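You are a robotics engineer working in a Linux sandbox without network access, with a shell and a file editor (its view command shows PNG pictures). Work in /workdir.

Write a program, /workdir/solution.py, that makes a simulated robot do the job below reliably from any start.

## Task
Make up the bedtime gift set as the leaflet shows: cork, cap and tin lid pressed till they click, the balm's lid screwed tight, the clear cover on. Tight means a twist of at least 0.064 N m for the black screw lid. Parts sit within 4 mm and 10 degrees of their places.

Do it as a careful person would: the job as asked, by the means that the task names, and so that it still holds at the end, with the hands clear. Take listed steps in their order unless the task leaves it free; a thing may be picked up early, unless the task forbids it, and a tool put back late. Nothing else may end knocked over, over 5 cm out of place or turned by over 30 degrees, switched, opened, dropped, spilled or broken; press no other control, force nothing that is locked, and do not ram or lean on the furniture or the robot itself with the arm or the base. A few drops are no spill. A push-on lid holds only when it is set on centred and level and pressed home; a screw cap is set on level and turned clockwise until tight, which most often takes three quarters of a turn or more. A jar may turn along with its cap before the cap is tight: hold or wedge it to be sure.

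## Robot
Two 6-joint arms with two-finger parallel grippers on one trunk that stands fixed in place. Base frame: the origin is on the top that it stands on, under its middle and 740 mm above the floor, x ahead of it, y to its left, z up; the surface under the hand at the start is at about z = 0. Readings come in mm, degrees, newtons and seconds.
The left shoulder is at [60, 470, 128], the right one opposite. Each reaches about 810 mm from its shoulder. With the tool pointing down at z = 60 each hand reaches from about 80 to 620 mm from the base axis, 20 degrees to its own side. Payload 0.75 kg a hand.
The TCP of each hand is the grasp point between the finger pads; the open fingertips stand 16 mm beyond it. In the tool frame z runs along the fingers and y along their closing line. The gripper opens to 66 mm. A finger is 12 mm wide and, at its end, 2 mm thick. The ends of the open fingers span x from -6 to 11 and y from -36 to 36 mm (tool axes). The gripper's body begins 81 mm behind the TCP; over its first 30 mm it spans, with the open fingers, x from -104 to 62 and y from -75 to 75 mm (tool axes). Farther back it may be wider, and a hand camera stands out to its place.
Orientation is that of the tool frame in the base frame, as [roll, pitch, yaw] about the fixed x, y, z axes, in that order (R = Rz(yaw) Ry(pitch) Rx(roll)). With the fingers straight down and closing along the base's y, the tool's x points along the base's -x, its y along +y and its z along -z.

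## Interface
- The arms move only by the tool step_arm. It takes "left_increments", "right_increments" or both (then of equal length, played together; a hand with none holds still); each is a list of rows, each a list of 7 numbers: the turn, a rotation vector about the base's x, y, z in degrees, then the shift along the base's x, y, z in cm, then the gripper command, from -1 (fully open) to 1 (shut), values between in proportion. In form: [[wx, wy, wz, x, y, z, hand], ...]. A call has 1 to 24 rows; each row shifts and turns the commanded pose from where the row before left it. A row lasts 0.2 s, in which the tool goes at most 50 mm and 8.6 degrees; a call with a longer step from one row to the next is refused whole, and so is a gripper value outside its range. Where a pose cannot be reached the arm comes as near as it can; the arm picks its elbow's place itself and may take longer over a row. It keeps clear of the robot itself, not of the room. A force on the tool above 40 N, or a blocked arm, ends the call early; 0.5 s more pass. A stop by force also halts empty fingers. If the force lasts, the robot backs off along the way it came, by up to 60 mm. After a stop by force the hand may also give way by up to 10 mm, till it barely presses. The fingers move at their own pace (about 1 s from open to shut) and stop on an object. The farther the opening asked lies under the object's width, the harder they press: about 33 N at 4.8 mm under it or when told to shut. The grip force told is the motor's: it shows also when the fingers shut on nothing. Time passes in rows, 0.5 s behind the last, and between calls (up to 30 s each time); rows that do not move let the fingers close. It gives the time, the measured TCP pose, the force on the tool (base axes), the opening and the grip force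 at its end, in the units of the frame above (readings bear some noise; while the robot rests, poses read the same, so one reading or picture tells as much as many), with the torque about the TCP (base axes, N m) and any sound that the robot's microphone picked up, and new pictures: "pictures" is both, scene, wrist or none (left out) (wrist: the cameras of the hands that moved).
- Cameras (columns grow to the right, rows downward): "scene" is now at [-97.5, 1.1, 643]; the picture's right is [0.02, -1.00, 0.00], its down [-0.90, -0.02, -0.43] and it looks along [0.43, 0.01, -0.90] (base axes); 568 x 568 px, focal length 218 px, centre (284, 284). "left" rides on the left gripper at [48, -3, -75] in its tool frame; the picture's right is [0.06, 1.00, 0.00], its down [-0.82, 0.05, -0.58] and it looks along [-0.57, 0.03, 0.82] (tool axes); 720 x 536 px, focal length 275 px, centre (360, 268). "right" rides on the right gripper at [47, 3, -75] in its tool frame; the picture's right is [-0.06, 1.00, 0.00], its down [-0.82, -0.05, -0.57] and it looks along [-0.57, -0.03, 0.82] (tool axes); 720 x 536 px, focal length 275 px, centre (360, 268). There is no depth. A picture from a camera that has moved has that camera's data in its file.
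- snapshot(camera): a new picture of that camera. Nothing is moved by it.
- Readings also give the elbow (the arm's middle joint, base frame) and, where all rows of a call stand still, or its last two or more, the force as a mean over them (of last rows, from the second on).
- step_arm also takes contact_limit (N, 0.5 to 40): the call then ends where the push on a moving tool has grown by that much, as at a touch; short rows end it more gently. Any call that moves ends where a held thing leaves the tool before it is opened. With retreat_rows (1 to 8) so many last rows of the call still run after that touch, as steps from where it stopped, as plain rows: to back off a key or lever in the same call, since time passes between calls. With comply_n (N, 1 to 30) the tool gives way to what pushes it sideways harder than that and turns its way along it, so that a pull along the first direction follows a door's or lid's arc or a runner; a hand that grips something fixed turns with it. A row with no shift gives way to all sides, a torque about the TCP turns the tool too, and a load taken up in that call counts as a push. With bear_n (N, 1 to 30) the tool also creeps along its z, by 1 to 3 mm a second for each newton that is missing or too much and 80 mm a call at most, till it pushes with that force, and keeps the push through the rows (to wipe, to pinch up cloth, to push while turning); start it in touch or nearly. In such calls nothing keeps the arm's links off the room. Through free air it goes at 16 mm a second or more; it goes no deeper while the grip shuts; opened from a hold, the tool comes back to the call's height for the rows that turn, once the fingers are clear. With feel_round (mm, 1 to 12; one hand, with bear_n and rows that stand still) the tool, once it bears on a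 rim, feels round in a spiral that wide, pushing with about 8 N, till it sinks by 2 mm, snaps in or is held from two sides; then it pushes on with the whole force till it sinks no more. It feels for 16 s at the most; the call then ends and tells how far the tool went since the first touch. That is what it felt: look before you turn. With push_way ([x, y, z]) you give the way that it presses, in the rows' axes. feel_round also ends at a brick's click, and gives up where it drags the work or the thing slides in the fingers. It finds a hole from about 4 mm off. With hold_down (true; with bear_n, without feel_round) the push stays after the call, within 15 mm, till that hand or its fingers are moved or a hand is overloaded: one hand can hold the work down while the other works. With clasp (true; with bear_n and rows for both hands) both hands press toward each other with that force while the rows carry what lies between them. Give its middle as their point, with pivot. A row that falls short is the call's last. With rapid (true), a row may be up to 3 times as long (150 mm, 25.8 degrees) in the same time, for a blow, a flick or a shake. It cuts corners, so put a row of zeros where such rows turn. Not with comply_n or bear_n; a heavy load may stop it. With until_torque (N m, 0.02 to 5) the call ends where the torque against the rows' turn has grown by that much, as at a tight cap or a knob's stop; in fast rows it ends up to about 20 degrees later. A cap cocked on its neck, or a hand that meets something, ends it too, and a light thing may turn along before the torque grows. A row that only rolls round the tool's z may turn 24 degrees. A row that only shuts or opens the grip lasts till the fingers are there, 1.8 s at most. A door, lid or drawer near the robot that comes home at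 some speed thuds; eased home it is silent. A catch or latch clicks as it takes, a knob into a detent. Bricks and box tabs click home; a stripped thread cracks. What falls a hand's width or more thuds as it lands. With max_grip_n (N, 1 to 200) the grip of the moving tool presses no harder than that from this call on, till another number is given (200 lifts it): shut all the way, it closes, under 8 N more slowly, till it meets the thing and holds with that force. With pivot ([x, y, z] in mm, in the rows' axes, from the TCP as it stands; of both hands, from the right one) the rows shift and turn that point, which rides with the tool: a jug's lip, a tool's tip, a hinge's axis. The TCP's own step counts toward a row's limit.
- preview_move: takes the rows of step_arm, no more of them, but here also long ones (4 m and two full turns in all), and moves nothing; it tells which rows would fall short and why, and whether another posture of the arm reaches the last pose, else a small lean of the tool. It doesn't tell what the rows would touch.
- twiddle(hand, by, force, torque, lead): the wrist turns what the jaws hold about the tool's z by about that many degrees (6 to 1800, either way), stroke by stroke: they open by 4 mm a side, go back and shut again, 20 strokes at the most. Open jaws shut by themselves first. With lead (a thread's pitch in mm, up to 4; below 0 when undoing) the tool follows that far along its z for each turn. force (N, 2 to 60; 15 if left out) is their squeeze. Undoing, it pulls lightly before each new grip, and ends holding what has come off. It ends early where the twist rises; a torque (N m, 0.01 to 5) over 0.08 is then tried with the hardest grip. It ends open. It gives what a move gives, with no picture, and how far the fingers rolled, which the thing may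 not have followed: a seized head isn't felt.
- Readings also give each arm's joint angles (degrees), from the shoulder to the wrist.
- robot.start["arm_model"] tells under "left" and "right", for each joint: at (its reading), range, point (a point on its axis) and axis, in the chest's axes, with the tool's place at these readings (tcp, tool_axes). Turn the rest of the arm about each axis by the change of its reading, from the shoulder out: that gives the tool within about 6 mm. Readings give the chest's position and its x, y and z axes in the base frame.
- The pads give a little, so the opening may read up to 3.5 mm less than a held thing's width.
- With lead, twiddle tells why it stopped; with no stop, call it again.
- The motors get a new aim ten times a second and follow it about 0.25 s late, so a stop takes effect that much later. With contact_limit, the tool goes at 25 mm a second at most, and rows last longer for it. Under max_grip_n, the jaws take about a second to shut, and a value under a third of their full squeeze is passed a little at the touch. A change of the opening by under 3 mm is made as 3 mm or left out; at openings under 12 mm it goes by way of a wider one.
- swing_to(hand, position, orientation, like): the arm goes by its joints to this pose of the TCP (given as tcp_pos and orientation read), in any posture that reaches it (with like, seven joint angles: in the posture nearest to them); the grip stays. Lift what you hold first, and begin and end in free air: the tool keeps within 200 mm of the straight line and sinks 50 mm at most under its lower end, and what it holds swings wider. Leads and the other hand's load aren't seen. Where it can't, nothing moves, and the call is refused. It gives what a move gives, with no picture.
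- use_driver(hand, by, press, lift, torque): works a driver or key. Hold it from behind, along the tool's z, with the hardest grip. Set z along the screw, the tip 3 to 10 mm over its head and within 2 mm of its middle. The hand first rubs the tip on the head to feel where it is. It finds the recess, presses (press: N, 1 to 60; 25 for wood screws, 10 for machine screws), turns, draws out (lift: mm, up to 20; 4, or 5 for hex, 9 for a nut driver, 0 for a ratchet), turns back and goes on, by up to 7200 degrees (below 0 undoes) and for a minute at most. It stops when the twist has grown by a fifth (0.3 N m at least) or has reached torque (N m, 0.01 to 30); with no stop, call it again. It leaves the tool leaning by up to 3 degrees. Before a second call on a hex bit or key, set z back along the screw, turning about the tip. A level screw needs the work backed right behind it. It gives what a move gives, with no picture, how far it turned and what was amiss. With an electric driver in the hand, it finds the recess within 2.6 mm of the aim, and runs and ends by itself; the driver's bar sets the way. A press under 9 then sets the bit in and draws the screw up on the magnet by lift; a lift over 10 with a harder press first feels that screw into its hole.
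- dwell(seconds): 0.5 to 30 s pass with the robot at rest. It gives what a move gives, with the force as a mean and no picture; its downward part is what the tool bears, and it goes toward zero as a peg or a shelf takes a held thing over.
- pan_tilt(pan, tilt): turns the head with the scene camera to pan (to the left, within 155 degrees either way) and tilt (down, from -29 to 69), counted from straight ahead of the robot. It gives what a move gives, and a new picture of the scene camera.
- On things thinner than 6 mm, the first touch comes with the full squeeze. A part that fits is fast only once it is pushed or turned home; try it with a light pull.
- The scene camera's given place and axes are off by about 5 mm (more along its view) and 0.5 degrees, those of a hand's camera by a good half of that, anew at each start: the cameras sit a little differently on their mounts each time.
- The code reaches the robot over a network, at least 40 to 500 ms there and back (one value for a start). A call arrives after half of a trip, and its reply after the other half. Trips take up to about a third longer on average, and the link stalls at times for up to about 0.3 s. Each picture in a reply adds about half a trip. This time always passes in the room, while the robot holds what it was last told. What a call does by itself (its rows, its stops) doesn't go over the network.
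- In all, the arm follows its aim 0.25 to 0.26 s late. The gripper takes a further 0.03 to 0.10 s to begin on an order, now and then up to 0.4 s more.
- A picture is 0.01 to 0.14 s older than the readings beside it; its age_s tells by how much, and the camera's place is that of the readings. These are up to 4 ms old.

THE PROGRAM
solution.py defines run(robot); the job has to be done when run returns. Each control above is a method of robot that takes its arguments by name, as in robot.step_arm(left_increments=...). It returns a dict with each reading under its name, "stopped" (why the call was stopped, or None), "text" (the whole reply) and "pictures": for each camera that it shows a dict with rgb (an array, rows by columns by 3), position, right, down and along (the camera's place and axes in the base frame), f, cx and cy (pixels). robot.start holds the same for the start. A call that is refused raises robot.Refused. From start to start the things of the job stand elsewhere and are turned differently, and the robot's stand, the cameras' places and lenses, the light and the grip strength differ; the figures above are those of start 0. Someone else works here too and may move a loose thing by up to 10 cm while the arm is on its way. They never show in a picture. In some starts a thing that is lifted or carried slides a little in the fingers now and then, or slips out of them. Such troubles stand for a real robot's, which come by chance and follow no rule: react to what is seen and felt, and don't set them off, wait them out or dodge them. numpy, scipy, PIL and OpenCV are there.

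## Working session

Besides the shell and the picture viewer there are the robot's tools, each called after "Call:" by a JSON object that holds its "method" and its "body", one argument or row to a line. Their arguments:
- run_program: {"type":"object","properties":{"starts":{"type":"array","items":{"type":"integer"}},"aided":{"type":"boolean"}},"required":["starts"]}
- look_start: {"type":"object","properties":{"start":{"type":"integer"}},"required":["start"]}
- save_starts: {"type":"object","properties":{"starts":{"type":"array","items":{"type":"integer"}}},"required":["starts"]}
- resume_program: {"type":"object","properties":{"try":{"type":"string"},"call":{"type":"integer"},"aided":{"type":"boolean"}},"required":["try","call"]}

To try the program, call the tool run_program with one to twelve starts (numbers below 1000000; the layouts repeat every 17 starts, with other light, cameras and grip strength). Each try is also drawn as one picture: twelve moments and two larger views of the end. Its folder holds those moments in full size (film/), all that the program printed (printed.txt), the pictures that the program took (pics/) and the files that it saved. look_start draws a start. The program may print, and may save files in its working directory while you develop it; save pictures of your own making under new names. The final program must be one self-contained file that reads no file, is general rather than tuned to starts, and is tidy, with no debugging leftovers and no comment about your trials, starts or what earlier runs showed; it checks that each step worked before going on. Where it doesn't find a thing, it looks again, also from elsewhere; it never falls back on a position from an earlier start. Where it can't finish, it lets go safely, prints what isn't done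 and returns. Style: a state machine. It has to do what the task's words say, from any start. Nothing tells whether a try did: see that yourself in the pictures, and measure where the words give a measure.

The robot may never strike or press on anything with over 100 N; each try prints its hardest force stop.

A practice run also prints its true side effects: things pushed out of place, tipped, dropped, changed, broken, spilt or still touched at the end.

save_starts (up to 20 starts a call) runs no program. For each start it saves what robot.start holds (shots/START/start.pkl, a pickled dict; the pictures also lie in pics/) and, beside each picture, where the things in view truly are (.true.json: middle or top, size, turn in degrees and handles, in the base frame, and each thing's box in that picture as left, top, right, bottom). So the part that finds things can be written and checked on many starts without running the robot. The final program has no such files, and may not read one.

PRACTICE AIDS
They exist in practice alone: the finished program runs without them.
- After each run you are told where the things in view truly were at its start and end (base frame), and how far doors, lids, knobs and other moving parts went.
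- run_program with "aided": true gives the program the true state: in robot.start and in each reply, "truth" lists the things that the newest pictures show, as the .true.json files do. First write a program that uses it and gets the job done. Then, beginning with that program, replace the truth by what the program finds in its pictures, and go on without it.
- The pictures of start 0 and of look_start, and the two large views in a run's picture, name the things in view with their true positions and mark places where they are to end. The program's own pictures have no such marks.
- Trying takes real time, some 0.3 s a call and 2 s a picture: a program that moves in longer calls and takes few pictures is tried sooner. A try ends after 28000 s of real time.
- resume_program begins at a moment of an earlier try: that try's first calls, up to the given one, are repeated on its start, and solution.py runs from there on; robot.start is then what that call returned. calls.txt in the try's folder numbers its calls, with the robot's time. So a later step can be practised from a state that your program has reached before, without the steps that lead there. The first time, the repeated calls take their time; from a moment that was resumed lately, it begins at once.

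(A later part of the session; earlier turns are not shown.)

```bash
cd /workdir; for s in 0 3 8 10 16; do echo == $s; grep -E "VARIANT|SCREW|screw trouble" runs/015_start$s/log.txt | sed -E 's/SCREW //; s/\.00//g; s/\.0([],])/\1/g; s/ +/ /g' | awk '{$2="";print}' | cut -c1-150; done
```

```text
== 0
81  VARIANT 2
81  begin q5 -7.74 lag -0.38 T [-0.18, 0.09, 0.04] Fz 9.20 w 32.50 z 2.54 lid [270, -101, 53] 112 1 [46, 60] box -83 jar -83
82  15 q5 6.57 lag 0.31 T [-0.19, 0.09, 0.08] Fz 10.90 w 32.50 z 2.26 lid [270, -101, 53] 97 1 [46, 60] box -83 jar -83
83  30 q5 21.86 lag 0.02 T [0.14, 0.05, 0] Fz 9.40 w 32.50 z 2.11 lid [270, -101, 53] 82 1 [46, 60] box -83 jar -84
84  45 q5 36.51 lag 0.37 T [0.07, 0.03, 0.03] Fz 8 w 32.50 z 2.07 lid [270, -101, 53] 67 1 [46, 60] box -83 jar -84
85  60 q5 51.88 lag -0 T [-0.01, 0.02, 0.08] Fz 8.40 w 32.50 z 1.93 lid [269, -100, 53] 52 1 [46, 60] box -83 jar -84
86  75 q5 66.74 lag 0.14 T [0.27, -0.05, 0.03] Fz 7.90 w 32.50 z 1.92 lid [269, -100, 53] 37 2 [46, 60] box -83 jar -85
87  90 q5 81.71 lag 0.17 T [0, -0.03, 0.08] Fz 9.20 w 32.50 z 1.81 lid [269, -100, 53] 22 2 [46, 60] box -83 jar -85
88  105 q5 96.60 lag 0.28 T [-0.01, -0.06, 0.09] Fz 7.50 w 32.50 z 1.68 lid [269, -100, 53] 7 2 [46, 60] box -83 jar -85
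89  120 q5 111.68 lag 0.20 T [0.22, -0.18, 0.07] Fz 7.90 w 32.50 z 1.57 lid [270, -100, 53] -8 2 [46, 60] box -83 jar -85
90  135 q5 126.73 lag 0.15 T [-0.01, -0.15, 0.09] Fz 9.40 w 32.50 z 1.48 lid [270, -100, 53] -23 2 [45, 60] box -83 jar -85
91  150 q5 141.56 lag 0.32 T [0.03, -0.09, 0.06] Fz 7.70 w 32.50 z 1.36 lid [270, -100, 52] -38 2 [45, 60] box -83 jar -85
92  165 q5 156.52 lag 0.36 T [-0.01, -0.14, 0.1] Fz 9.40 w 32.50 z 1.16 lid [270, -100, 52] -52 2 [45, 60] box -83 jar -85
95  back q5 -82.53 lag -0.59 T [0.42, -0.1, -0.14] Fz -0.20 w 42.30 z -4.29 lid [278, -132, 53] -31 6 [44, 62] box -64 jar -64
96  shut q5 -82.81 lag -0.31 T [-0.28, 0.07, 0] Fz 4.20 w 0 z -4.16 lid [280, -129, 52] -41 0 [45, 58] box -63 jar -63
97  180 q5 -68.38 lag 0.26 T [0.16, -0.15, 0.02] Fz 1.40 w 0 z -4.24 lid [280, -129, 52] -40 0 [45, 58] box -63 jar -63
98  195 q5 -53.26 lag 0.14 T [-0.26, 0.14, -0.02] Fz 2.40 w 0 z -4.45 lid [280, -129, 52] -40 0 [45, 58] box -63 jar -63
99  210 q5 -38.31 lag 0.19 T [-0.18, 0.1, 0.02] Fz 2.50 w 0 z -4.54 lid [280, -129, 52] -40 0 [45, 58] box -63 jar -63
100  225 q5 -23.41 lag 0.29 T [0.15, -0.04, 0.01] Fz 1.30 w 0 z -4.36 lid [278, -130, 52] -34 2 [45, 60] box -63 jar -63
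101  240 q5 -8.66 lag 0.54 T [-0.26, 0.05, 0.1] Fz 4.30 w 0 z -4.34 lid [276, -131, 53] -32 4 [45, 61] box -63 jar -63
102  255 q5 6.75 lag 0.13 T [-0.08, 0.07, 0.05] Fz 3.20 w 0 z -4.53 lid [279, -129, 52] -29 0 [45, 58] box -63 jar -63
103  270 q5 21.75 lag 0.13 T [-0.02, 0.09, -0.02] Fz 2.80 w 0 z -4.72 lid [279, -129, 52] -29 0 [45, 58] box -63 jar -63
104  285 q5 36.99 lag -0.11 T [-0.14, 0.07, 0.02] Fz 3.80 w 0 z -5.02 lid [279, -129, 52] -29 0 [45, 58] box -63 jar -63
105  300 q5 51.90 lag -0.02 T [-0.01, 0.1, 0] Fz 1.70 w 0 z -5.41 lid [279, -129, 52] -29 0 [45, 58] box -63 jar -63
106  315 q5 67 lag -0.12 T [-0.05, 0.05, 0.01] Fz 1.70 w 0 z -5.69 lid [279, -129, 52] -29 0 [45, 58] box -63 jar -63
107  330 q5 81.70 lag 0.18 T [-0.13, 0.06, 0.06] Fz 2.50 w 0 z -5.90 lid [279, -129, 52] -29 0 [45, 58] box -63 jar -63
108  345 q5 96.79 lag 0.09 T [-0.11, 0.04, 0.03] Fz 1.60 w 0 z -6.19 lid [279, -129, 52] -29 0 [45, 58] box -63 jar -63
109  360 q5 112.01 lag -0.13 T [0.14, 0, 0] Fz 0.70 w 0 z -6.28 lid [279, -129, 52] -29 0 [45, 58] box -63 jar -63
110  375 q5 126.62 lag 0.26 T [0.04, -0.11, 0.06] Fz 0.80 w 0 z -6.38 lid [279, -129, 52] -29 0 [45, 58] box -63 jar -63
111  390 q5 141.82 lag 0.07 T [0.18, -0.17, 0.02] Fz 0.20 w 0 z -6.36 lid [279, -129, 52] -29 0 [45, 58] box -63 jar -63
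112  405 q5 156.89 lag -0.01 T [-0.23, 0.08, 0.08] Fz 0.70 w 0 z -6.21 lid [279, -129, 52] -29 0 [45, 58] box -63 jar -63
115  back q5 -82.72 lag -0.40 T [-0.05, 0.09, -0.05] Fz 1.50 w 43.20 z -6.75 lid [318, -108, 51] -90 0 [45, 58] box -61 jar -63
116  shut q5 -82.99 lag -0.12 T [-0.24, 0.1, 0] Fz 1.50 w 0 z -6.94 lid [318, -108, 51] -90 0 [45, 58] box -61 jar -63
117  420 q5 -68.59 lag 0.47 T [0.3, -0.14, -0.05] Fz -0.40 w 0 z -6.97 lid [318, -108, 51] -90 0 [45, 58] box -61 jar -63
118  435 q5 -53.42 lag 0.30 T [-0.19, 0.19, 0.02] Fz 1.90 w 0 z -6.96 lid [318, -108, 51] -90 0 [45, 58] box -61 jar -63
119  450 q5 -38.24 lag 0.12 T [0.28, -0.21, 0.08] Fz -0.90 w 0 z -7.07 lid [318, -108, 51] -90 0 [45, 58] box -61 jar -63
120  465 q5 -23.43 lag 0.31 T [0.26, -0.26, 0.02] Fz -1.30 w 0 z -7.07 lid [318, -108, 51] -90 0 [45, 58] box -61 jar -63
121  480 q5 -8.38 lag 0.27 T [0.26, -0.22, 0.04] Fz -1.60 w 0 z -7.06 lid [318, -108, 51] -90 0 [45, 58] box -61 jar -63
122  495 q5 6.60 lag 0.28 T [-0.16, 0.18, -0.02] Fz 1.70 w 0 z -7.04 lid [318, -108, 51] -90 0 [45, 58] box -61 jar -63
123  510 q5 21.78 lag 0.10 T [-0.24, 0.23, -0.01] Fz 1.80 w 0 z -7.14 lid [318, -108, 51] -90 0 [45, 58] box -61 jar -63
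124  525 q5 36.47 lag 0.42 T [-0.29, 0.18, 0.05] Fz 2.50 w 0 z -7.33 lid [318, -108, 51] -90 0 [45, 58] box -61 jar -63
125  540 q5 51.62 lag 0.27 T [-0.26, 0.15, 0.02] Fz 2.80 w 0 z -7.51 lid [318, -108, 51] -90 0 [45, 58] box -61 jar -63
126  555 q5 66.95 lag -0.07 T [-0.23, 0.08, 0.05] Fz 2.20 w 0 z -7.79 lid [318, -108, 51] -90 0 [45, 58] box -61 jar -63
127  570 q5 81.94 lag -0.06 T [-0.07, 0.11, -0.03] Fz 0.90 w 0 z -7.88 lid [318, -108, 51] -90 0 [45, 58] box -61 jar -63
128  585 q5 97.06 lag -0.18 T [0.25, -0.21, 0.06] Fz -1.50 w 0 z -7.79 lid [318, -108, 51] -90 0 [45, 58] box -61 jar -63
129  600 q5 111.77 lag 0.12 T [-0.07, 0.1, -0.04] Fz 0.30 w 0 z -7.58 lid [318, -108, 51] -90 0 [45, 58] box -61 jar -63
130  615 q5 127.30 lag -0.42 T [-0.01, 0.08, 0.01] Fz 1.50 w 0 z -7.56 lid [318, -108, 51] -90 0 [45, 58] box -61 jar -63
131  630 q5 142.18 lag -0.30 T [-0.06, 0.11, 0] Fz 0.90 w 0 z -7.47 lid [318, -108, 51] -90 0 [45, 58] box -61 jar -63
132  645 q5 157.22 lag -0.34 T [0.24, -0.15, 0.01] Fz -0.70 w 0 z -7.68 lid [318, -108, 51] -90 0 [45, 58] box -61 jar -63
135  back q5 -83.11 lag -0 T [0.13, -0.03, -0.05] Fz -0.60 w 43.20 z -7.48 lid [319, -108, 51] -109 0 [45, 58] box -61 jar -63
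136  shut q5 -83.13 lag 0.01 T [-0.02, 0.05, 0.01] Fz 1.10 w 0 z -7.48 lid [319, -108, 51] -109 0 [45, 58] box -61 jar -63
137  660 q5 -68.18 lag 0.06 T [0, 0.06, -0.03] Fz 0.30 w 0 z -7.47 lid [319, -108, 51] -109 0 [45, 58] box -61 jar -63
138  675 q5 -53.59 lag 0.47 T [-0.18, 0.07, 0.02] Fz 0.30 w 0 z -7.59 lid [319, -108, 51] -109 0 [45, 58] box -61 jar -63
139  690 q5 -38.21 lag 0.09 T [-0.07, 0.13, -0.01] Fz 0.60 w 0 z -7.58 lid [319, -108, 51] -109 0 [45, 58] box -61 jar -63
140  705 q5 -23.51 lag 0.39 T [-0.24, 0.21, 0.06] Fz 3.40 w 0 z -7.76 lid [319, -108, 51] -109 0 [45, 58] box -61 jar -63
141  720 q5 -8.31 lag 0.19 T [-0.22, 0.25, 0.02] Fz 1.80 w 0 z -7.96 lid [319, -108, 51] -109 0 [45, 58] box -61 jar -63
142  735 q5 6.67 lag 0.21 T [-0.15, 0.13, -0.01] Fz 2.10 w 0 z -8.14 lid [319, -108, 51] -109 0 [45, 58] box -61 jar -63
143  750 q5 21.74 lag 0.14 T [-0.25, 0.21, 0.03] Fz 2.60 w 0 z -8.44 lid [319, -108, 51] -109 0 [45, 58] box -61 jar -63
144  relaxed q5 21.64 lag 0.10 T [-0.06, 0.09, -0.01] Fz 1.20 w 0 z -8.64 lid [319, -108, 51] -109 0 [45, 58] box -61 jar -63
== 3
68  VARIANT 1
68  begin q5 0.23 lag -0.22 T [0.02, 0.07, -0.02] Fz 8.10 w 32.90 z 1.82 lid [259, -92, 53] 109 1 [46, 60] box -71 jar -71
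69  15 q5 14.78 lag 0.23 T [-0.16, 0.15, 0.03] Fz 10.70 w 32.90 z 1.49 lid [259, -92, 53] 94 0 [46, 60] box -71 jar -71
70  30 q5 29.88 lag 0.13 T [0.18, 0, 0.06] Fz 6.50 w 32.90 z 1.38 lid [259, -92, 53] 79 0 [46, 60] box -71 jar -71
71  45 q5 44.96 lag 0.05 T [0.27, -0.07, 0.09] Fz 6.70 w 32.90 z 1.22 lid [259, -92, 53] 64 1 [46, 60] box -71 jar -71
72  60 q5 59.87 lag 0.14 T [0.05, 0.07, 0.04] Fz 8.10 w 32.90 z 1.07 lid [259, -91, 53] 49 1 [46, 60] box -71 jar -72
73  75 q5 74.92 lag 0.09 T [0.06, 0.1, 0.05] Fz 7.90 w 32.90 z 0.91 lid [259, -91, 53] 34 1 [46, 60] box -71 jar -72
74  90 q5 89.75 lag 0.26 T [0.26, -0.05, 0.03] Fz 6.30 w 32.90 z 0.90 lid [259, -91, 53] 19 1 [46, 59] box -71 jar -72
75  105 q5 104.82 lag 0.20 T [0, 0.07, 0.03] Fz 6.90 w 32.90 z 0.77 lid [259, -91, 53] 4 1 [46, 59] box -71 jar -72
76  120 q5 119.80 lag 0.21 T [0.33, -0.17, 0.07] Fz 6.60 w 32.90 z 0.76 lid [259, -90, 52] -11 1 [46, 59] box -71 jar -72
77  135 q5 134.76 lag 0.25 T [-0.1, 0.12, 0.02] Fz 7.60 w 32.90 z 0.64 lid [259, -90, 52] -26 1 [45, 59] box -71 jar -73
78  150 q5 149.95 lag 0.07 T [0.02, -0.02, 0.09] Fz 7.50 w 32.90 z 0.53 lid [259, -90, 52] -41 1 [45, 59] box -71 jar -73
79  165 q5 164.95 lag 0.06 T [0.1, -0.04, 0.03] Fz 6.90 w 32.90 z 0.43 lid [260, -90, 52] -56 1 [45, 59] box -71 jar -73
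82  back q5 -74.80 lag -0.18 T [0.23, -0.07, -0.04] Fz 1.20 w 42.70 z -4.88 lid [259, -91, 52] -56 0 [45, 58] box -71 jar -73
83  shut q5 -74.62 lag -0.37 T [-0.05, 0.21, -0.03] Fz 4.30 w 32.50 z -5 lid [258, -93, 52] -54 0 [45, 58] box -71 jar -71
84  180 q5 -60.42 lag 0.43 T [0.1, -0.04, 0.1] Fz 2.30 w 32.50 z -4.98 lid [258, -92, 52] -68 0 [45, 59] box -71 jar -71
85  195 q5 -45.34 lag 0.35 T [0.06, -0.05, 0.07] Fz 2.10 w 32.50 z -5.06 lid [258, -92, 52] -83 1 [45, 59] box -71 jar -71
86  210 q5 -30.18 lag 0.19 T [-0.15, 0.33, -0.01] Fz 5.50 w 32.50 z -5.05 lid [258, -92, 52] -98 1 [45, 59] box -71 jar -72
87  225 q5 -15.32 lag 0.33 T [0.15, -0.1, 0.08] Fz 1.70 w 32.50 z -4.94 lid [259, -91, 52] -113 1 [45, 59] box -71 jar -74
88  240 q5 -0.32 lag 0.33 T [0.12, 0.11, 0.07] Fz 2.60 w 32.50 z -5.03 lid [259, -91, 52] -128 1 [45, 59] box -71 jar -74
89  255 q5 14.46 lag 0.55 T [0.37, -0.1, 0.08] Fz -0.30 w 32.50 z -5.03 lid [259, -91, 52] -143 2 [45, 59] box -71 jar -74
90  270 q5 29.56 lag 0.45 T [-0.1, 0.22, 0.04] Fz 4.30 w 32.50 z -5.12 lid [259, -91, 51] -158 2 [44, 58] box -71 jar -74
91  285 q5 44.66 lag 0.36 T [0.03, 0.14, 0.02] Fz 3 w 32.50 z -5.12 lid [259, -91, 51] -173 2 [44, 58] box -71 jar -74
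92  300 q5 59.67 lag 0.34 T [0, 0.14, 0.02] Fz 3.70 w 32.50 z -5.21 lid [259, -91, 51] 172 2 [44, 58] box -71 jar -74
93  315 q5 74.76 lag 0.25 T [0.33, -0.03, 0.04] Fz 1.40 w 32.50 z -5.22 lid [259, -91, 51] 157 2 [44, 58] box -71 jar -74
94  330 q5 89.42 lag 0.59 T [-0.01, 0.11, 0.07] Fz 3.60 w 32.50 z -5.23 lid [259, -91, 51] 142 2 [44, 58] box -71 jar -74
95  345 q5 103.97 lag 1.04 T [0.12, 0.08, 0.23] Fz 2.60 w 32.50 z -5.32 lid [259, -91, 51] 128 2 [44, 58] box -79 jar -83
96  360 q5 118.97 lag 1.05 T [0.1, 0.09, 0.26] Fz 3.60 w 32.50 z -5.32 lid [259, -91, 51] 113 2 [44, 58] box -92 jar -95
97  375 q5 133.66 lag 1.35 T [0.34, 0.03, 0.32] Fz 0.80 w 32.50 z -5.33 lid [259, -91, 51] 98 2 [44, 58] box -106 jar -109
98  390 q5 148.39 lag 1.62 T [0.37, 0.02, 0.41] Fz 2.20 w 32.50 z -5.32 lid [259, -91, 51] 83 2 [44, 58] box -120 jar -123
99  395 q5 153.63 lag 1.38 T [0.03, 0.02, 0.39] Fz 2.80 w 32.50 z -5.33 lid [259, -91, 51] 78 2 [44, 58] box -124 jar -128
100  400 q5 158.22 lag 1.79 T [-0.08, 0.01, 0.44] Fz 2.10 w 32.50 z -5.32 lid [259, -91, 51] 74 2 [44, 58] box -126 jar -130
103  back q5 -79.91 lag -0.08 T [0.02, -0.08, 0.04] Fz 2.10 w 42.70 z -5.36 lid [214, -116, 50] 83 0 [44, 57] box -108 jar -109
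104  shut q5 -79.93 lag -0.06 T [0.14, 0.02, 0.04] Fz 1.40 w 0 z -5.61 lid [214, -116, 50] 83 0 [44, 57] box -108 jar -109
105  405 q5 -75.36 lag 0.38 T [-0.02, -0.07, 0.08] Fz 2.10 w 0 z -5.70 lid [214, -116, 50] 83 0 [44, 57] box -108 jar -109
106  410 q5 -70.08 lag 0.09 T [-0.14, -0.02, 0.08] Fz 1 w 0 z -5.80 lid [214, -116, 50] 83 0 [44, 57] box -108 jar -109
107  415 q5 -65.47 lag 0.48 T [-0.11, -0.05, 0.1] Fz 1.50 w 0 z -5.88 lid [214, -116, 50] 83 0 [44, 57] box -108 jar -109
108  420 q5 -60.26 lag 0.27 T [-0.02, -0.03, 0.12] Fz 2 w 0 z -6.09 lid [214, -116, 50] 83 0 [44, 57] box -108 jar -109
109  425 q5 -55.15 lag 0.16 T [-0.17, 0.04, 0.04] Fz 1.20 w 0 z -6.10 lid [214, -116, 50] 83 0 [44, 57] box -108 jar -109
110  430 q5 -50.12 lag 0.13 T [-0.05, -0.06, 0.03] Fz 2.20 w 0 z -6.18 lid [214, -116, 50] 83 0 [44, 57] box -108 jar -109
111  435 q5 -45 lag 0.01 T [-0.11, 0.02, 0.06] Fz 2.10 w 0 z -6.29 lid [214, -116, 50] 83 0 [44, 57] box -108 jar -109
112  440 q5 -40.51 lag 0.52 T [0.08, -0.13, 0.08] Fz 0.20 w 0 z -6.39 lid [214, -116, 50] 83 0 [44, 57] box -108 jar -109
113  445 q5 -35.47 lag 0.48 T [0.2, -0.18, 0.07] Fz -1 w 0 z -6.39 lid [214, -116, 50] 83 0 [44, 57] box -108 jar -109
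114  450 q5 -30.06 lag 0.07 T [-0.2, 0.01, 0.07] Fz 2.90 w 0 z -6.49 lid [214, -116, 50] 83 0 [44, 57] box -108 jar -109
115  455 q5 -25.14 lag 0.15 T [0.14, -0.13, 0.07] Fz -0.30 w 0 z -6.50 lid [214, -116, 50] 83 0 [44, 57] box -108 jar -109
116  460 q5 -20.21 lag 0.22 T [0.06, -0.06, 0.03] Fz -0.30 w 0 z -6.48 lid [214, -116, 50] 83 0 [44, 57] box -108 jar -109
117  465 q5 -15.32 lag 0.33 T [-0.07, -0.01, 0.06] Fz 1.70 w 0 z -6.58 lid [214, -116, 50] 83 0 [44, 57] box -108 jar -109
118  470 q5 -10.15 lag 0.16 T [0.16, -0.17, 0.04] Fz 0.40 w 0 z -6.57 lid [214, -116, 50] 83 0 [44, 57] box -108 jar -109
119  475 q5 -5.03 lag 0.05 T [-0.12, 0.07, 0.03] Fz 0.40 w 0 z -6.67 lid [214, -116, 50] 83 0 [44, 57] box -108 jar -109
120  480 q5 -0.12 lag 0.13 T [-0.22, 0.1, 0] Fz 2 w 0 z -6.89 lid [214, -116, 50] 83 0 [44, 57] box -108 jar -109
121  485 q5 4.88 lag 0.14 T [-0.13, -0.02, 0.05] Fz 2.30 w 0 z -6.98 lid [214, -116, 50] 83 0 [44, 57] box -108 jar -109
122  490 q5 9.78 lag 0.23 T [0.1, -0.12, 0.09] Fz 1 w 0 z -7.08 lid [214, -116, 50] 83 0 [44, 57] box -108 jar -109
123  495 q5 14.95 lag 0.06 T [-0.23, 0.09, 0.03] Fz 1.70 w 0 z -7.07 lid [214, -116, 50] 83 0 [44, 57] box -108 jar -109
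124  500 q5 19.83 lag 0.18 T [0.05, -0.1, 0.07] Fz 0.40 w 0 z -7.16 lid [214, -116, 50] 83 0 [44, 57] box -108 jar -109
125  505 q5 24.95 lag 0.06 T [0.1, -0.12, 0.06] Fz -0.10 w 0 z -7.06 lid [214, -116, 50] 83 0 [44, 57] box -108 jar -109
126  510 q5 29.95 lag 0.06 T [0.12, -0.14, 0.05] Fz 0.50 w 0 z -7.07 lid [214, -116, 50] 83 0 [44, 57] box -108 jar -109
127  515 q5 34.94 lag 0.07 T [-0.2, 0.1, 0] Fz 2.80 w 0 z -7.16 lid [214, -116, 50] 83 0 [44, 57] box -108 jar -109
128  520 q5 39.85 lag 0.16 T [0.01, -0.06, 0.08] Fz 0.20 w 0 z -7.26 lid [214, -116, 50] 83 0 [44, 57] box -108 jar -109
129  525 q5 44.85 lag 0.16 T [0.08, -0.12, 0.05] Fz 0.80 w 0 z -7.35 lid [214, -116, 50] 83 0 [44, 57] box -108 jar -109
130  530 q5 49.80 lag 0.21 T [0.15, -0.18, 0.05] Fz -0.10 w 0 z -7.35 lid [214, -116, 50] 83 0 [44, 57] box -108 jar -109
131  535 q5 55.01 lag -0 T [-0.1, 0.04, 0.04] Fz 1.40 w 0 z -7.45 lid [214, -116, 50] 83 0 [44, 57] box -108 jar -109
132  540 q5 59.92 lag 0.09 T [-0.02, -0.07, 0.07] Fz 0.40 w 0 z -7.46 lid [214, -116, 50] 83 0 [44, 57] box -108 jar -109
133  545 q5 65.02 lag -0.01 T [0.04, -0.01, 0.01] Fz 0.20 w 0 z -7.66 lid [214, -116, 50] 83 0 [44, 57] box -108 jar -109
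134  550 q5 69.72 lag 0.29 T [0.16, -0.13, 0.05] Fz -1.30 w 0 z -7.73 lid [214, -116, 50] 83 0 [44, 57] box -108 jar -109
135  555 q5 74.92 lag 0.09 T [-0.15, 0.07, 0.02] Fz 1.10 w 0 z -7.73 lid [214, -116, 50] 83 0 [44, 57] box -108 jar -109
136  560 q5 80.23 lag -0.22 T [-0.08, 0.12, -0.03] Fz 1.40 w 0 z -7.97 lid [214, -116, 50] 83 0 [44, 57] box -108 jar -109
137  565 q5 85.07 lag -0.06 T [0.02, -0.09, 0.07] Fz -0.60 w 0 z -7.96 lid [214, -116, 50] 83 0 [44, 57] box -108 jar -109
< truncated lines 129-191 >
....64 lid [214, -101, 52] 165 0 [45, 59] box 91 jar 87
87  235 q5 -11.72 lag 0.94 T [0.37, 0.11, 0.27] Fz 0.20 w 35.10 z -7.42 lid [213, -101, 52] 159 1 [45, 59] box 85 jar 82
88  240 q5 -7.11 lag 1.34 T [0.37, 0.13, 0.29] Fz 1.40 w 35.10 z -7.41 lid [213, -101, 52] 155 1 [45, 59] box 81 jar 77
89  245 q5 -2.40 lag 1.62 T [-0.18, 0.45, 0.49] Fz 5.10 w 35.10 z -7.43 lid [212, -101, 52] 150 1 [45, 59] box 76 jar 72
90  250 q5 2.84 lag 1.38 T [0.32, 0.16, 0.28] Fz 0.30 w 35.10 z -7.42 lid [212, -101, 52] 145 1 [45, 59] box 71 jar 67
91  255 q5 7.50 lag 1.73 T [-0.15, 0.38, 0.47] Fz 6.20 w 35.10 z -7.31 lid [211, -101, 52] 141 1 [45, 59] box 66 jar 63
92  relaxed q5 7.51 lag -0.01 T [-0.22, 0.3, 0.13] Fz 4 w 35.10 z -7.32 lid [211, -101, 52] 141 1 [45, 59] box 66 jar 63
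== 10
87  VARIANT 0
87  begin q5 0.15 lag -0.35 T [-0.32, 0.07, 0.01] Fz 11.80 w 32.50 z 2.25 lid [207, -13, 53] 118 1 [46, 60] box -108 jar -108
88  twiddled q5 11.01 lag 0 T [-0.23, 0.09, 0.01] Fz 0.30 w 0 z 16.04 lid [207, -13, 52] -69 0 [45, 58] box -108 jar -108
96  regrip q5 0.34 lag 0.04 T [0.01, -0.09, 0.01] Fz 4.80 w 32.80 z 0.77 lid [208, -13, 52] -68 0 [45, 58] box -108 jar -107
97  15 q5 15.13 lag 0.25 T [0.42, -0.16, 0.07] Fz 0.50 w 32.80 z 0.58 lid [208, -13, 52] -83 0 [45, 58] box -108 jar -109
98  30 q5 30.18 lag 0.20 T [0.2, 0.08, 0.02] Fz 1.90 w 32.80 z 0.71 lid [207, -13, 52] -98 1 [45, 58] box -108 jar -109
99  45 q5 44.89 lag 0.49 T [-0.06, 0, 0.06] Fz 3.30 w 32.80 z 0.69 lid [207, -13, 52] -113 1 [45, 58] box -108 jar -110
100  60 q5 60.18 lag 0.20 T [-0.28, 0.24, 0.03] Fz 7.30 w 32.80 z 0.40 lid [207, -13, 51] -128 1 [45, 58] box -108 jar -109
101  75 q5 75.17 lag 0.21 T [0.16, 0.18, 0.03] Fz 4.10 w 32.80 z 0.43 lid [207, -13, 51] -143 1 [44, 58] box -108 jar -110
102  90 q5 89.91 lag 0.47 T [-0.02, 0, 0.08] Fz 1.50 w 32.80 z 0.43 lid [207, -13, 51] -157 1 [44, 58] box -108 jar -109
103  105 q5 104.81 lag 0.58 T [0.22, -0.08, 0.06] Fz 1.30 w 32.80 z 0.54 lid [207, -14, 51] -172 2 [44, 58] box -108 jar -109
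104  120 q5 119.66 lag 0.72 T [0.39, -0.17, 0.03] Fz 0.20 w 32.80 z 0.55 lid [206, -14, 51] 173 2 [44, 59] box -108 jar -109
105  135 q5 134.92 lag 0.46 T [-0.07, 0, 0.06] Fz 2 w 32.80 z 0.39 lid [206, -15, 51] 158 2 [44, 59] box -108 jar -108
106  150 q5 149.83 lag 0.55 T [-0.23, 0.07, 0.09] Fz 6.50 w 32.80 z 0.28 lid [206, -15, 51] 143 2 [44, 58] box -108 jar -108
107  165 q5 164.76 lag 0.62 T [-0.22, 0.1, 0.1] Fz 7.10 w 32.80 z 0.08 lid [207, -15, 51] 128 2 [43, 58] box -108 jar -108
110  back q5 -74.66 lag 0.04 T [0.3, -0.19, -0.06] Fz -0.20 w 42.80 z -2.89 lid [206, -16, 50] 127 0 [44, 57] box -108 jar -109
111  shut q5 -74.69 lag 0.07 T [0.44, -0.04, 0.04] Fz 0.90 w 32.80 z -2.77 lid [207, -15, 51] 126 1 [44, 58] box -108 jar -109
112  180 q5 -60.20 lag 0.58 T [0.17, 0, 0.13] Fz -0.70 w 32.80 z -2.80 lid [207, -16, 51] 112 1 [44, 58] box -114 jar -118
113  195 q5 -44.94 lag 0.32 T [0.2, -0.01, 0.16] Fz -0.30 w 32.80 z -2.39 lid [206, -16, 51] 97 2 [44, 58] box -129 jar -132
114  210 q5 -30.58 lag 0.97 T [0.3, -0.12, 0.16] Fz -1.50 w 32.80 z -2.63 lid [205, -16, 51] 82 2 [44, 58] box -142 jar -146
115  225 q5 -15.68 lag 1.06 T [0.18, -0.13, 0.24] Fz 0.70 w 32.80 z -2.64 lid [205, -16, 51] 67 1 [44, 58] box -156 jar -160
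116  240 q5 -0.31 lag 0.69 T [0.38, -0.2, 0.1] Fz -0.50 w 32.80 z -2.24 lid [205, -16, 51] 52 1 [44, 59] box -171 jar -175
117  255 q5 14.62 lag 0.76 T [0.25, -0.12, 0.16] Fz -0.50 w 32.80 z -2.27 lid [205, -15, 51] 37 1 [44, 59] box 174 jar 170
118  270 q5 29.38 lag 1 T [0.15, -0.09, 0.19] Fz -0.10 w 32.80 z -2.17 lid [204, -15, 51] 22 1 [44, 59] box 160 jar 156
119  285 q5 44.43 lag 0.95 T [0.2, -0.09, 0.21] Fz 0.70 w 32.80 z -2.38 lid [204, -15, 51] 7 2 [44, 58] box 145 jar 141
120  300 q5 59.26 lag 1.12 T [0.13, -0.11, 0.19] Fz 0.10 w 32.80 z -2.46 lid [204, -14, 51] -8 2 [44, 58] box 131 jar 127
121  315 q5 74.45 lag 0.94 T [-0.16, 0.13, 0.18] Fz 2.60 w 32.80 z -2.53 lid [204, -14, 51] -23 2 [44, 58] box 116 jar 113
122  330 q5 89.62 lag 0.76 T [0.17, 0.04, 0.15] Fz -1.40 w 32.80 z -2.63 lid [204, -14, 51] -38 2 [44, 58] box 101 jar 98
123  345 q5 104.14 lag 1.25 T [-0.18, 0.14, 0.26] Fz 3 w 32.80 z -2.86 lid [203, -13, 51] -53 2 [44, 58] box 87 jar 83
124  360 q5 119 lag 1.38 T [0.38, 0.01, 0.24] Fz -0.20 w 32.80 z -3.03 lid [204, -13, 51] -68 2 [43, 58] box 73 jar 70
125  375 q5 134.26 lag 1.12 T [0.39, 0.06, 0.3] Fz -0.20 w 32.80 z -2.91 lid [204, -12, 51] -83 2 [44, 58] box 59 jar 55
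126  390 q5 148.79 lag 1.59 T [0.32, 0.05, 0.37] Fz 3.70 w 32.80 z -2.61 lid [204, -12, 51] -97 2 [44, 58] box 46 jar 42
127  395 q5 153.66 lag 1.72 T [0.11, 0.1, 0.42] Fz 3.50 w 32.80 z -2.57 lid [204, -12, 51] -102 2 [44, 58] box 46 jar 42
128  400 q5 158.49 lag 1.89 T [0.13, 0.03, 0.47] Fz 3.80 w 32.80 z -2.59 lid [204, -12, 51] -107 2 [44, 58] box 46 jar 42
131  back q5 -78.97 lag -0.65 T [-0.1, 0.11, -0.05] Fz 2.20 w 42.80 z -2.38 lid [203, -18, 51] -41 0 [44, 57] box 46 jar 46
132  shut q5 -79.03 lag -0.59 T [0, 0.06, 0] Fz 1 w 32.50 z -2.67 lid [205, -14, 51] -41 0 [44, 57] box 46 jar 46
133  405 q5 -74.68 lag 0.06 T [-0.34, 0.22, 0.03] Fz 4.30 w 32.50 z -2.67 lid [205, -14, 51] -45 0 [44, 57] box 46 jar 46
134  410 q5 -69.74 lag 0.12 T [-0.23, 0.18, 0.06] Fz 4.20 w 32.50 z -2.78 lid [205, -14, 51] -50 0 [44, 57] box 46 jar 46
135  415 q5 -64.74 lag 0.12 T [-0.33, 0.22, 0.09] Fz 5.70 w 32.50 z -2.79 lid [205, -14, 50] -55 0 [44, 57] box 46 jar 46
136  420 q5 -59.63 lag 0.01 T [-0.4, 0.21, 0.07] Fz 6 w 32.50 z -2.79 lid [205, -14, 50] -60 0 [44, 57] box 46 jar 46
137  425 q5 -54.60 lag -0.02 T [0.3, 0.06, 0.01] Fz 1.10 w 32.80 z -2.79 lid [205, -14, 50] -65 0 [44, 57] box 46 jar 45
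138  430 q5 -49.64 lag 0.02 T [0.04, 0.12, 0.02] Fz 1.30 w 32.80 z -2.90 lid [204, -14, 50] -70 0 [44, 57] box 46 jar 44
139  435 q5 -44.85 lag 0.23 T [-0.19, 0.15, 0.14] Fz 3.30 w 32.80 z -2.91 lid [204, -14, 50] -75 1 [44, 57] box 46 jar 44
140  440 q5 -39.83 lag 0.21 T [-0.37, 0.19, 0.15] Fz 9.40 w 32.80 z -3.01 lid [204, -14, 50] -80 1 [44, 57] box 46 jar 44
141  445 q5 -35.02 lag 0.40 T [0.05, 0.08, 0.08] Fz 2.60 w 32.80 z -2.92 lid [204, -14, 50] -85 1 [44, 57] box 46 jar 44
142  450 q5 -29.70 lag 0.08 T [0.38, -0.03, 0.09] Fz 0.40 w 32.80 z -2.91 lid [204, -14, 50] -90 1 [44, 57] box 46 jar 43
143  455 q5 -25.02 lag 0.40 T [-0.29, 0.14, 0.14] Fz 4.80 w 32.50 z -2.92 lid [204, -14, 50] -95 1 [44, 57] box 46 jar 44
144  460 q5 -19.63 lag 0.01 T [0.4, 0.02, 0.04] Fz -0.60 w 32.50 z -2.93 lid [204, -14, 50] -100 1 [44, 57] box 46 jar 44
145  465 q5 -15.06 lag 0.44 T [0.39, 0.02, 0.13] Fz 0.30 w 32.50 z -2.92 lid [204, -14, 50] -105 1 [43, 57] box 46 jar 44
146  470 q5 -10.41 lag 0.80 T [-0.11, 0.16, 0.25] Fz 3.50 w 32.50 z -2.93 lid [204, -14, 50] -109 1 [43, 57] box 46 jar 44
147  475 q5 -5.20 lag 0.58 T [0.41, 0.04, 0.19] Fz 0.30 w 32.50 z -2.93 lid [204, -14, 50] -115 1 [43, 57] box 46 jar 44
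148  480 q5 -0.14 lag 0.52 T [0.39, 0.02, 0.11] Fz -0.30 w 32.50 z -2.92 lid [204, -14, 50] -120 1 [43, 57] box 46 jar 44
149  485 q5 4.76 lag 0.62 T [0, 0.14, 0.14] Fz 0 w 32.50 z -2.64 lid [204, -15, 50] -125 1 [43, 57] box 45 jar 42
150  490 q5 9.98 lag 0.40 T [-0.32, 0.14, 0.13] Fz 5.10 w 32.50 z -2.64 lid [204, -14, 50] -130 1 [43, 57] box 45 jar 42
151  495 q5 15.17 lag 0.21 T [-0.27, 0.14, 0.13] Fz 3.50 w 32.50 z -2.64 lid [204, -14, 50] -135 1 [43, 57] box 45 jar 42
152  500 q5 19.97 lag 0.41 T [-0.26, 0.18, 0.1] Fz 3.30 w 32.50 z -2.64 lid [204, -14, 50] -140 1 [43, 57] box 45 jar 42
153  505 q5 24.68 lag 0.70 T [0.04, 0.06, 0.16] Fz 1 w 32.50 z -2.63 lid [204, -14, 50] -145 1 [43, 57] box 45 jar 42
154  510 q5 29.24 lag 1.14 T [-0.2, 0.14, 0.3] Fz 3.20 w 32.50 z -2.64 lid [204, -14, 50] -149 2 [43, 57] box 45 jar 42
155  515 q5 33.96 lag 1.42 T [-0.04, 0.15, 0.28] Fz 0.90 w 32.50 z -2.43 lid [205, -14, 51] -154 2 [44, 58] box 44 jar 41
156  relaxed q5 34.08 lag -0.12 T [-0.13, 0.18, 0.01] Fz 0.30 w 32.50 z -2.63 lid [205, -14, 50] -154 2 [43, 57] box 44 jar 41
== 16
82  VARIANT 2
82  begin q5 -8.01 lag 0.13 T [0.26, -0.18, 0] Fz 7 w 32.50 z 3.04 lid [285, -90, 54] 113 2 [46, 61] box -68 jar -69
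83  15 q5 7.34 lag -0.21 T [0.22, -0.04, 0.01] Fz 5.40 w 32.50 z 2.83 lid [285, -90, 53] 98 2 [46, 61] box -68 jar -69
84  30 q5 21.94 lag 0.19 T [0.36, -0.27, 0.07] Fz 5.10 w 32.50 z 2.61 lid [285, -89, 53] 83 2 [46, 60] box -68 jar -70
85  45 q5 37.23 lag -0.10 T [0.21, -0.18, 0.05] Fz 5.30 w 32.50 z 2.49 lid [285, -89, 53] 68 2 [46, 60] box -68 jar -71
86  60 q5 51.87 lag 0.26 T [-0.25, 0.05, 0.08] Fz 9.30 w 32.50 z 2.37 lid [285, -88, 53] 53 2 [46, 60] box -68 jar -71
87  75 q5 66.88 lag 0.25 T [0.04, -0.1, 0.08] Fz 5.90 w 32.50 z 2.26 lid [285, -88, 53] 38 2 [46, 60] box -68 jar -71
88  90 q5 81.98 lag 0.14 T [0.2, -0.21, 0.03] Fz 4.30 w 32.50 z 2.25 lid [285, -88, 53] 23 2 [46, 60] box -68 jar -71
89  105 q5 96.97 lag 0.16 T [0.18, -0.2, 0.08] Fz 4.70 w 32.50 z 2.24 lid [286, -87, 53] 8 2 [46, 60] box -68 jar -71
90  120 q5 111.87 lag 0.26 T [0.04, -0.1, 0.1] Fz 6.10 w 32.50 z 2.13 lid [286, -87, 53] -7 2 [46, 60] box -68 jar -71
91  135 q5 127.01 lag 0.12 T [0.1, -0.16, 0.09] Fz 6.10 w 32.50 z 2.02 lid [286, -87, 53] -22 2 [45, 60] box -68 jar -71
92  150 q5 142.05 lag 0.08 T [0.11, -0.17, 0.06] Fz 5.80 w 32.50 z 1.91 lid [286, -87, 53] -37 2 [45, 60] box -68 jar -70
93  165 q5 157.10 lag 0.02 T [0.22, -0.2, 0.05] Fz 4.80 w 32.50 z 1.80 lid [287, -87, 53] -52 3 [45, 60] box -68 jar -69
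96  back q5 -82.50 lag -0.37 T [0.32, -0.16, -0.08] Fz -0.70 w 43.40 z -2.93 lid [285, -88, 52] -51 0 [45, 58] box -68 jar -69
97  shut q5 -82.68 lag -0.19 T [-0.31, 0.13, 0.05] Fz 4.90 w 0 z -2.80 lid [270, -76, 52] -7 0 [46, 59] box -70 jar -70
98  180 q5 -68.04 lag 0.17 T [-0.15, 0.13, 0.05] Fz 4 w 0 z -2.79 lid [269, -75, 52] -6 0 [46, 59] box -70 jar -70
99  195 q5 -53.16 lag 0.29 T [0.02, 0.08, 0.07] Fz 4 w 0 z -2.89 lid [269, -73, 52] -2 0 [46, 59] box -70 jar -70
100  210 q5 -38.23 lag 0.36 T [0.06, 0.08, 0.05] Fz 3 w 0 z -2.98 lid [269, -72, 52] 3 0 [46, 59] box -70 jar -70
101  225 q5 -23.10 lag 0.23 T [0.03, -0.11, 0.03] Fz 1.50 w 0 z -2.97 lid [269, -72, 52] 9 0 [46, 59] box -70 jar -70
102  240 q5 -8 lag 0.13 T [-0.09, 0, 0.02] Fz 1.10 w 0 z -2.89 lid [269, -72, 52] 10 0 [46, 59] box -70 jar -70
103  255 q5 7.18 lag -0.05 T [-0.23, 0.21, 0.02] Fz 2.90 w 0 z -3.49 lid [269, -72, 52] 10 0 [46, 59] box -70 jar -70
104  270 q5 22.09 lag 0.04 T [0.06, -0.05, 0.07] Fz 0.50 w 0 z -3.59 lid [269, -72, 52] 10 0 [46, 59] box -70 jar -70
105  285 q5 36.62 lag 0.50 T [0.2, -0.12, 0.07] Fz 3.30 w 0 z -3.78 lid [269, -72, 52] 14 0 [46, 59] box -70 jar -70
106  300 q5 51.77 lag 0.36 T [0.31, -0.1, 0.05] Fz 0.90 w 0 z -3.68 lid [270, -68, 52] 15 0 [46, 59] box -70 jar -70
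107  315 q5 66.96 lag 0.17 T [-0.05, 0.12, 0.06] Fz 3.90 w 0 z -3.57 lid [270, -67, 53] 23 0 [46, 59] box -70 jar -70
108  330 q5 81.96 lag 0.16 T [0.15, -0.08, 0.03] Fz 1.50 w 0 z -3.47 lid [270, -67, 53] 33 0 [46, 59] box -70 jar -70
109  345 q5 97.23 lag -0.10 T [0.11, 0, 0.03] Fz 1.10 w 0 z -3.49 lid [270, -67, 53] 35 0 [46, 59] box -70 jar -70
110  360 q5 112.12 lag 0.01 T [0.13, -0.09, 0.03] Fz -0.50 w 0 z -3.40 lid [270, -67, 53] 36 0 [46, 59] box -70 jar -70
111  375 q5 127.17 lag -0.05 T [0.27, -0.22, 0.05] Fz 0.40 w 0 z -3.39 lid [270, -67, 53] 41 0 [46, 59] box -70 jar -70
112  390 q5 142.21 lag -0.09 T [0.32, -0.07, -0.03] Fz 1.90 w 0 z -3.30 lid [270, -66, 53] 49 0 [46, 59] box -70 jar -70
113  405 q5 157.31 lag -0.18 T [-0.12, 0.05, 0.02] Fz 2.70 w 0 z -3.41 lid [270, -66, 53] 56 0 [46, 59] box -70 jar -70
116  back q5 -82.67 lag -0.21 T [0.17, -0.04, -0.15] Fz 1.60 w 43.10 z -1.25 lid [273, -135, 54] 39 6 [45, 62] box -62 jar -62
117  shut q5 -82.92 lag 0.04 T [0.25, -0.23, -0.01] Fz -0.60 w 0 z -1.83 lid [271, -131, 53] 38 0 [46, 59] box -62 jar -63
118  420 q5 -68.41 lag 0.53 T [0.32, -0.16, 0] Fz -0.40 w 0 z -1.92 lid [271, -131, 53] 38 0 [46, 59] box -62 jar -63
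119  435 q5 -52.95 lag 0.07 T [0.26, -0.11, -0.01] Fz 0.30 w 0 z -2.11 lid [271, -131, 53] 38 0 [46, 59] box -62 jar -63
120  450 q5 -38.33 lag 0.46 T [-0.3, 0.14, 0.08] Fz 3.70 w 0 z -3.22 lid [271, -131, 53] 38 0 [46, 59] box -62 jar -63
121  465 q5 -23.23 lag 0.35 T [-0.11, 0.04, 0.03] Fz 3 w 0 z -3.41 lid [271, -131, 53] 38 0 [46, 59] box -62 jar -63
122  480 q5 -8.13 lag 0.25 T [0.06, -0.06, 0.04] Fz 0.80 w 0 z -3.51 lid [271, -131, 53] 38 0 [46, 59] box -62 jar -63
123  495 q5 7.06 lag 0.07 T [0.08, -0.08, 0.01] Fz 1.20 w 0 z -3.59 lid [271, -131, 53] 38 0 [46, 59] box -62 jar -63
124  510 q5 21.65 lag 0.48 T [0.19, -0.19, 0.08] Fz -0.50 w 0 z -3.70 lid [271, -131, 53] 38 0 [46, 59] box -62 jar -63
125  525 q5 36.83 lag 0.29 T [-0.32, 0.1, 0.08] Fz 2.80 w 0 z -3.80 lid [271, -131, 53] 38 0 [46, 59] box -62 jar -63
126  540 q5 51.83 lag 0.30 T [-0.11, -0.01, 0.06] Fz 1.10 w 0 z -3.99 lid [271, -131, 53] 38 0 [46, 59] box -62 jar -63
127  555 q5 67.13 lag -0.01 T [0.25, -0.15, -0.02] Fz 0.10 w 0 z -4.09 lid [271, -131, 53] 38 0 [46, 59] box -62 jar -63
128  570 q5 82.06 lag 0.07 T [0.19, -0.08, -0.02] Fz 0.20 w 0 z -4.19 lid [271, -131, 53] 38 0 [46, 59] box -62 jar -63
129  585 q5 97.14 lag -0.02 T [0.04, -0.11, 0.01] Fz 0.20 w 0 z -4.48 lid [271, -131, 53] 38 0 [46, 59] box -62 jar -63
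130  600 q5 112.20 lag -0.07 T [0.16, -0.05, -0.02] Fz 0.70 w 0 z -4.50 lid [271, -131, 53] 38 0 [46, 59] box -62 jar -63
131  615 q5 127.08 lag 0.05 T [0.08, -0.05, 0] Fz 1.60 w 0 z -4.60 lid [271, -131, 53] 38 0 [46, 59] box -62 jar -63
132  630 q5 142.10 lag 0.03 T [-0.19, 0.04, 0.06] Fz 0.90 w 0 z -4.72 lid [271, -131, 53] 38 0 [46, 59] box -62 jar -63
133  645 q5 156.84 lag 0.28 T [0.24, -0.26, 0.04] Fz -0.70 w 0 z -4.82 lid [271, -131, 53] 38 0 [46, 59] box -62 jar -63
136  back q5 -82.37 lag -0.50 T [-0.09, 0.01, -0.07] Fz 1.40 w 43.10 z -3.45 lid [273, -135, 52] -16 0 [46, 59] box -62 jar -62
137  shut q5 -82.93 lag 0.05 T [0.35, -0.14, -0.07] Fz -1.30 w 0 z -3.24 lid [273, -135, 52] -16 0 [46, 59] box -62 jar -62
138  660 q5 -68.52 lag 0.65 T [-0.3, 0.08, 0.08] Fz 2.70 w 0 z -3.25 lid [273, -135, 52] -16 0 [46, 59] box -62 jar -62
139  675 q5 -53.28 lag 0.41 T [-0.28, 0.05, 0.05] Fz 2.30 w 0 z -3.34 lid [273, -135, 52] -16 0 [46, 59] box -62 jar -62
140  690 q5 -38.19 lag 0.32 T [-0.28, 0.23, 0.01] Fz 2.80 w 0 z -3.71 lid [273, -135, 52] -16 0 [46, 59] box -62 jar -62
141  705 q5 -23.36 lag 0.48 T [-0.27, 0.15, 0.09] Fz 2.50 w 0 z -3.72 lid [273, -135, 52] -16 0 [46, 59] box -62 jar -62
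142  720 q5 -8.40 lag 0.52 T [-0.11, -0.01, 0.01] Fz 1.70 w 0 z -4.11 lid [273, -135, 52] -16 0 [46, 59] box -62 jar -62
143  735 q5 6.75 lag 0.37 T [-0.29, 0.22, 0.03] Fz 3.20 w 0 z -5.20 lid [273, -135, 52] -16 0 [46, 59] box -62 jar -62
144  750 q5 21.91 lag 0.21 T [0.28, -0.19, 0.02] Fz -0.90 w 0 z -5.30 lid [273, -135, 52] -16 0 [46, 59] box -62 jar -62
145  relaxed q5 21.91 lag 0.01 T [-0.06, -0.05, 0.07] Fz 0.50 w 0 z -5.40 lid [273, -135, 52] -16 0 [46, 59] box -62 jar -62
```

```bash
cd /workdir
ls runs/015_start10 | grep -v '^v\|^state' ; grep -h '!!' runs/015_start{3,8,10}/log.txt | sed -E "s/\"[a-z]* joints allow a turn about the tool's z of\": \[[-0-9., ]*\],? ?//" | grep -v '{}$' | cut -c1-260 | head -12; grep SCREW runs/015_start8/log.txt | sed -n '12,22p' | sed -E 's/SCREW //; s/\.00//g; s/\.0([],])/\1/g; s/ +/ /g' | cut -c1-140
```

```text
calls.txt
film
film.png
log.txt
pics
printed.txt
replies.pkl
solution.py
 88   338 !! twiddle {'stopped': 'the grip shut on nothing', 'fingers rolled': 192.0, 'strokes': 4}
164   468 !! step_arm {'stopped': 'stopped in row 5 (left hand): the held thing left the tool; the commanded pose is now the measured one', 'stopped in row 5 (left hand)': 'the held thing left the tool; the commanded pose is now the measured one'}
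 75 270 165 q5 158.80 lag 0.43 T [0.09, 0.02, 0.02] Fz 8.10 w 32.80 z 0.78 lid [216, -91, 52] 2 2 [45, 59] box -75 jar -76
 78 280 back q5 -79.87 lag -0.91 T [-0.05, -0.07, -0.22] Fz 3.40 w 44.40 z -6.46 lid [219, -97, 52] -157 1 [45, 59] box 121 jar 125
 79 282 shut q5 -79.81 lag -0.96 T [0.34, -0.23, -0.25] Fz 0.50 w 41.20 z -6.87 lid [218, -97, 52] -152 1 [45, 59] box 126 jar 130
 80 284 180 q5 -66.03 lag 0.26 T [-0.09, 0.08, 0] Fz 3.80 w 36.50 z -7.17 lid [218, -98, 52] -153 0 [45, 58] box 126 jar 129
 81 285 195 q5 -51.68 lag 0.90 T [-0.21, 0.13, 0.25] Fz 6.30 w 35.40 z -7.25 lid [218, -100, 52] -162 0 [45, 58] box 124 jar 120
 82 287 210 q5 -37.32 lag 1.54 T [0.26, -0.24, 0.31] Fz 0.70 w 35.10 z -7.45 lid [216, -100, 52] -176 0 [45, 58] box 110 jar 107
 83 289 215 q5 -32.08 lag 1.30 T [0.03, 0.32, 0.39] Fz 3.10 w 35.10 z -7.44 lid [216, -101, 52] 179 0 [45, 58] box 105 jar 102
 84 290 220 q5 -27.06 lag 1.28 T [0.33, -0.1, 0.3] Fz 0.20 w 35.10 z -7.65 lid [215, -101, 52] 174 0 [45, 58] box 100 jar 97
 85 292 225 q5 -22.27 lag 1.49 T [0.27, 0.22, 0.41] Fz 1.90 w 35.10 z -7.64 lid [214, -101, 52] 170 0 [45, 59] box 96 jar 92
 86 293 230 q5 -17.02 lag 1.24 T [0.32, 0.15, 0.38] Fz 1 w 35.10 z -7.64 lid [214, -101, 52] 165 0 [45, 59] box 91 jar 87
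 87 294 235 q5 -11.72 lag 0.94 T [0.37, 0.11, 0.27] Fz 0.20 w 35.10 z -7.42 lid [213, -101, 52] 159 1 [45, 59] box 85 jar 82
```

```bash
cd /workdir; for s in 0 3 10 16; do echo == $s; grep -B3 -E "TROUBLE grasp" runs/015_start$s/log.txt | grep -v '!!' | sed -E 's/ +/ /g' | cut -c1-150 | head -9; done
```

```text
== 0
 44 180 fit purple roll-on ok s0.55 v1.00 u4 [ 0.27 0.31 0.17 -0.1 0.19 0.01]
 44 180 STATE grasp balm jar
 45 184 fit balm jar BAD s0.12 v1.00 u0 [-0.13 0.01 0.02 -0.01 0. 0.01]
 45 184 TROUBLE grasp the balm jar is not between the fingers
--
154 432 fit screw lid ok s0.49 v0.64 u24 [-2.3 0.71 -0.8 -0.12 -0.02 0.09]
154 432 STATE grasp screw lid
155 435 fit screw lid BAD s0.41 v0.63 u5 wide [-3.65 -0.28 -0.93 0.01 0.02 0.11]
155 435 TROUBLE grasp the screw lid is not between the fingers
== 3
 54 209 fit screw lid ok s0.63 v1.00 u6 [ 0.74 -0.37 0.09 -0. -0. 0.01]
 54 209 STATE grasp screw lid
 55 213 fit screw lid BAD s0.44 v1.00 u5 [ 0.76 -0.33 -0.7 0.01 0.02 -0. ]
 55 213 TROUBLE grasp the screw lid is not between the fingers
--
185 411 search box w0.60 s0.60 v0.77 [ 251.31 -102.62 -0.44]
185 411 STATE grasp screw lid
186 434 fit screw lid BAD s0.26 v0.61 u15 [-1.09 -1.42 -0.73 0.02 -0.04 0.27]
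186 434 TROUBLE grasp the screw lid is not between the fingers
== 10
 58 206 fit purple roll-on ok s0.55 v1.00 u6 [ 1. 0.21 0.06 0.02 0.19 0.04]
 58 206 STATE grasp balm jar
 59 210 fit balm jar BAD s0.15 v1.00 u0 [ 0.09 0.23 0.2 0.03 -0.03 0.03]
 59 210 TROUBLE grasp the balm jar is not between the fingers
== 16
 66 251 fit screw lid ok s0.63 v1.00 u2 [ 0.2 -0.1 -0.38 0. -0.02 0. ]
 66 251 STATE grasp screw lid
 67 254 fit screw lid BAD s0.38 v1.00 u5 [ 0.36 -0.02 -0.99 0.01 0.02 0.01]
 67 254 TROUBLE grasp the screw lid is not between the fingers
```

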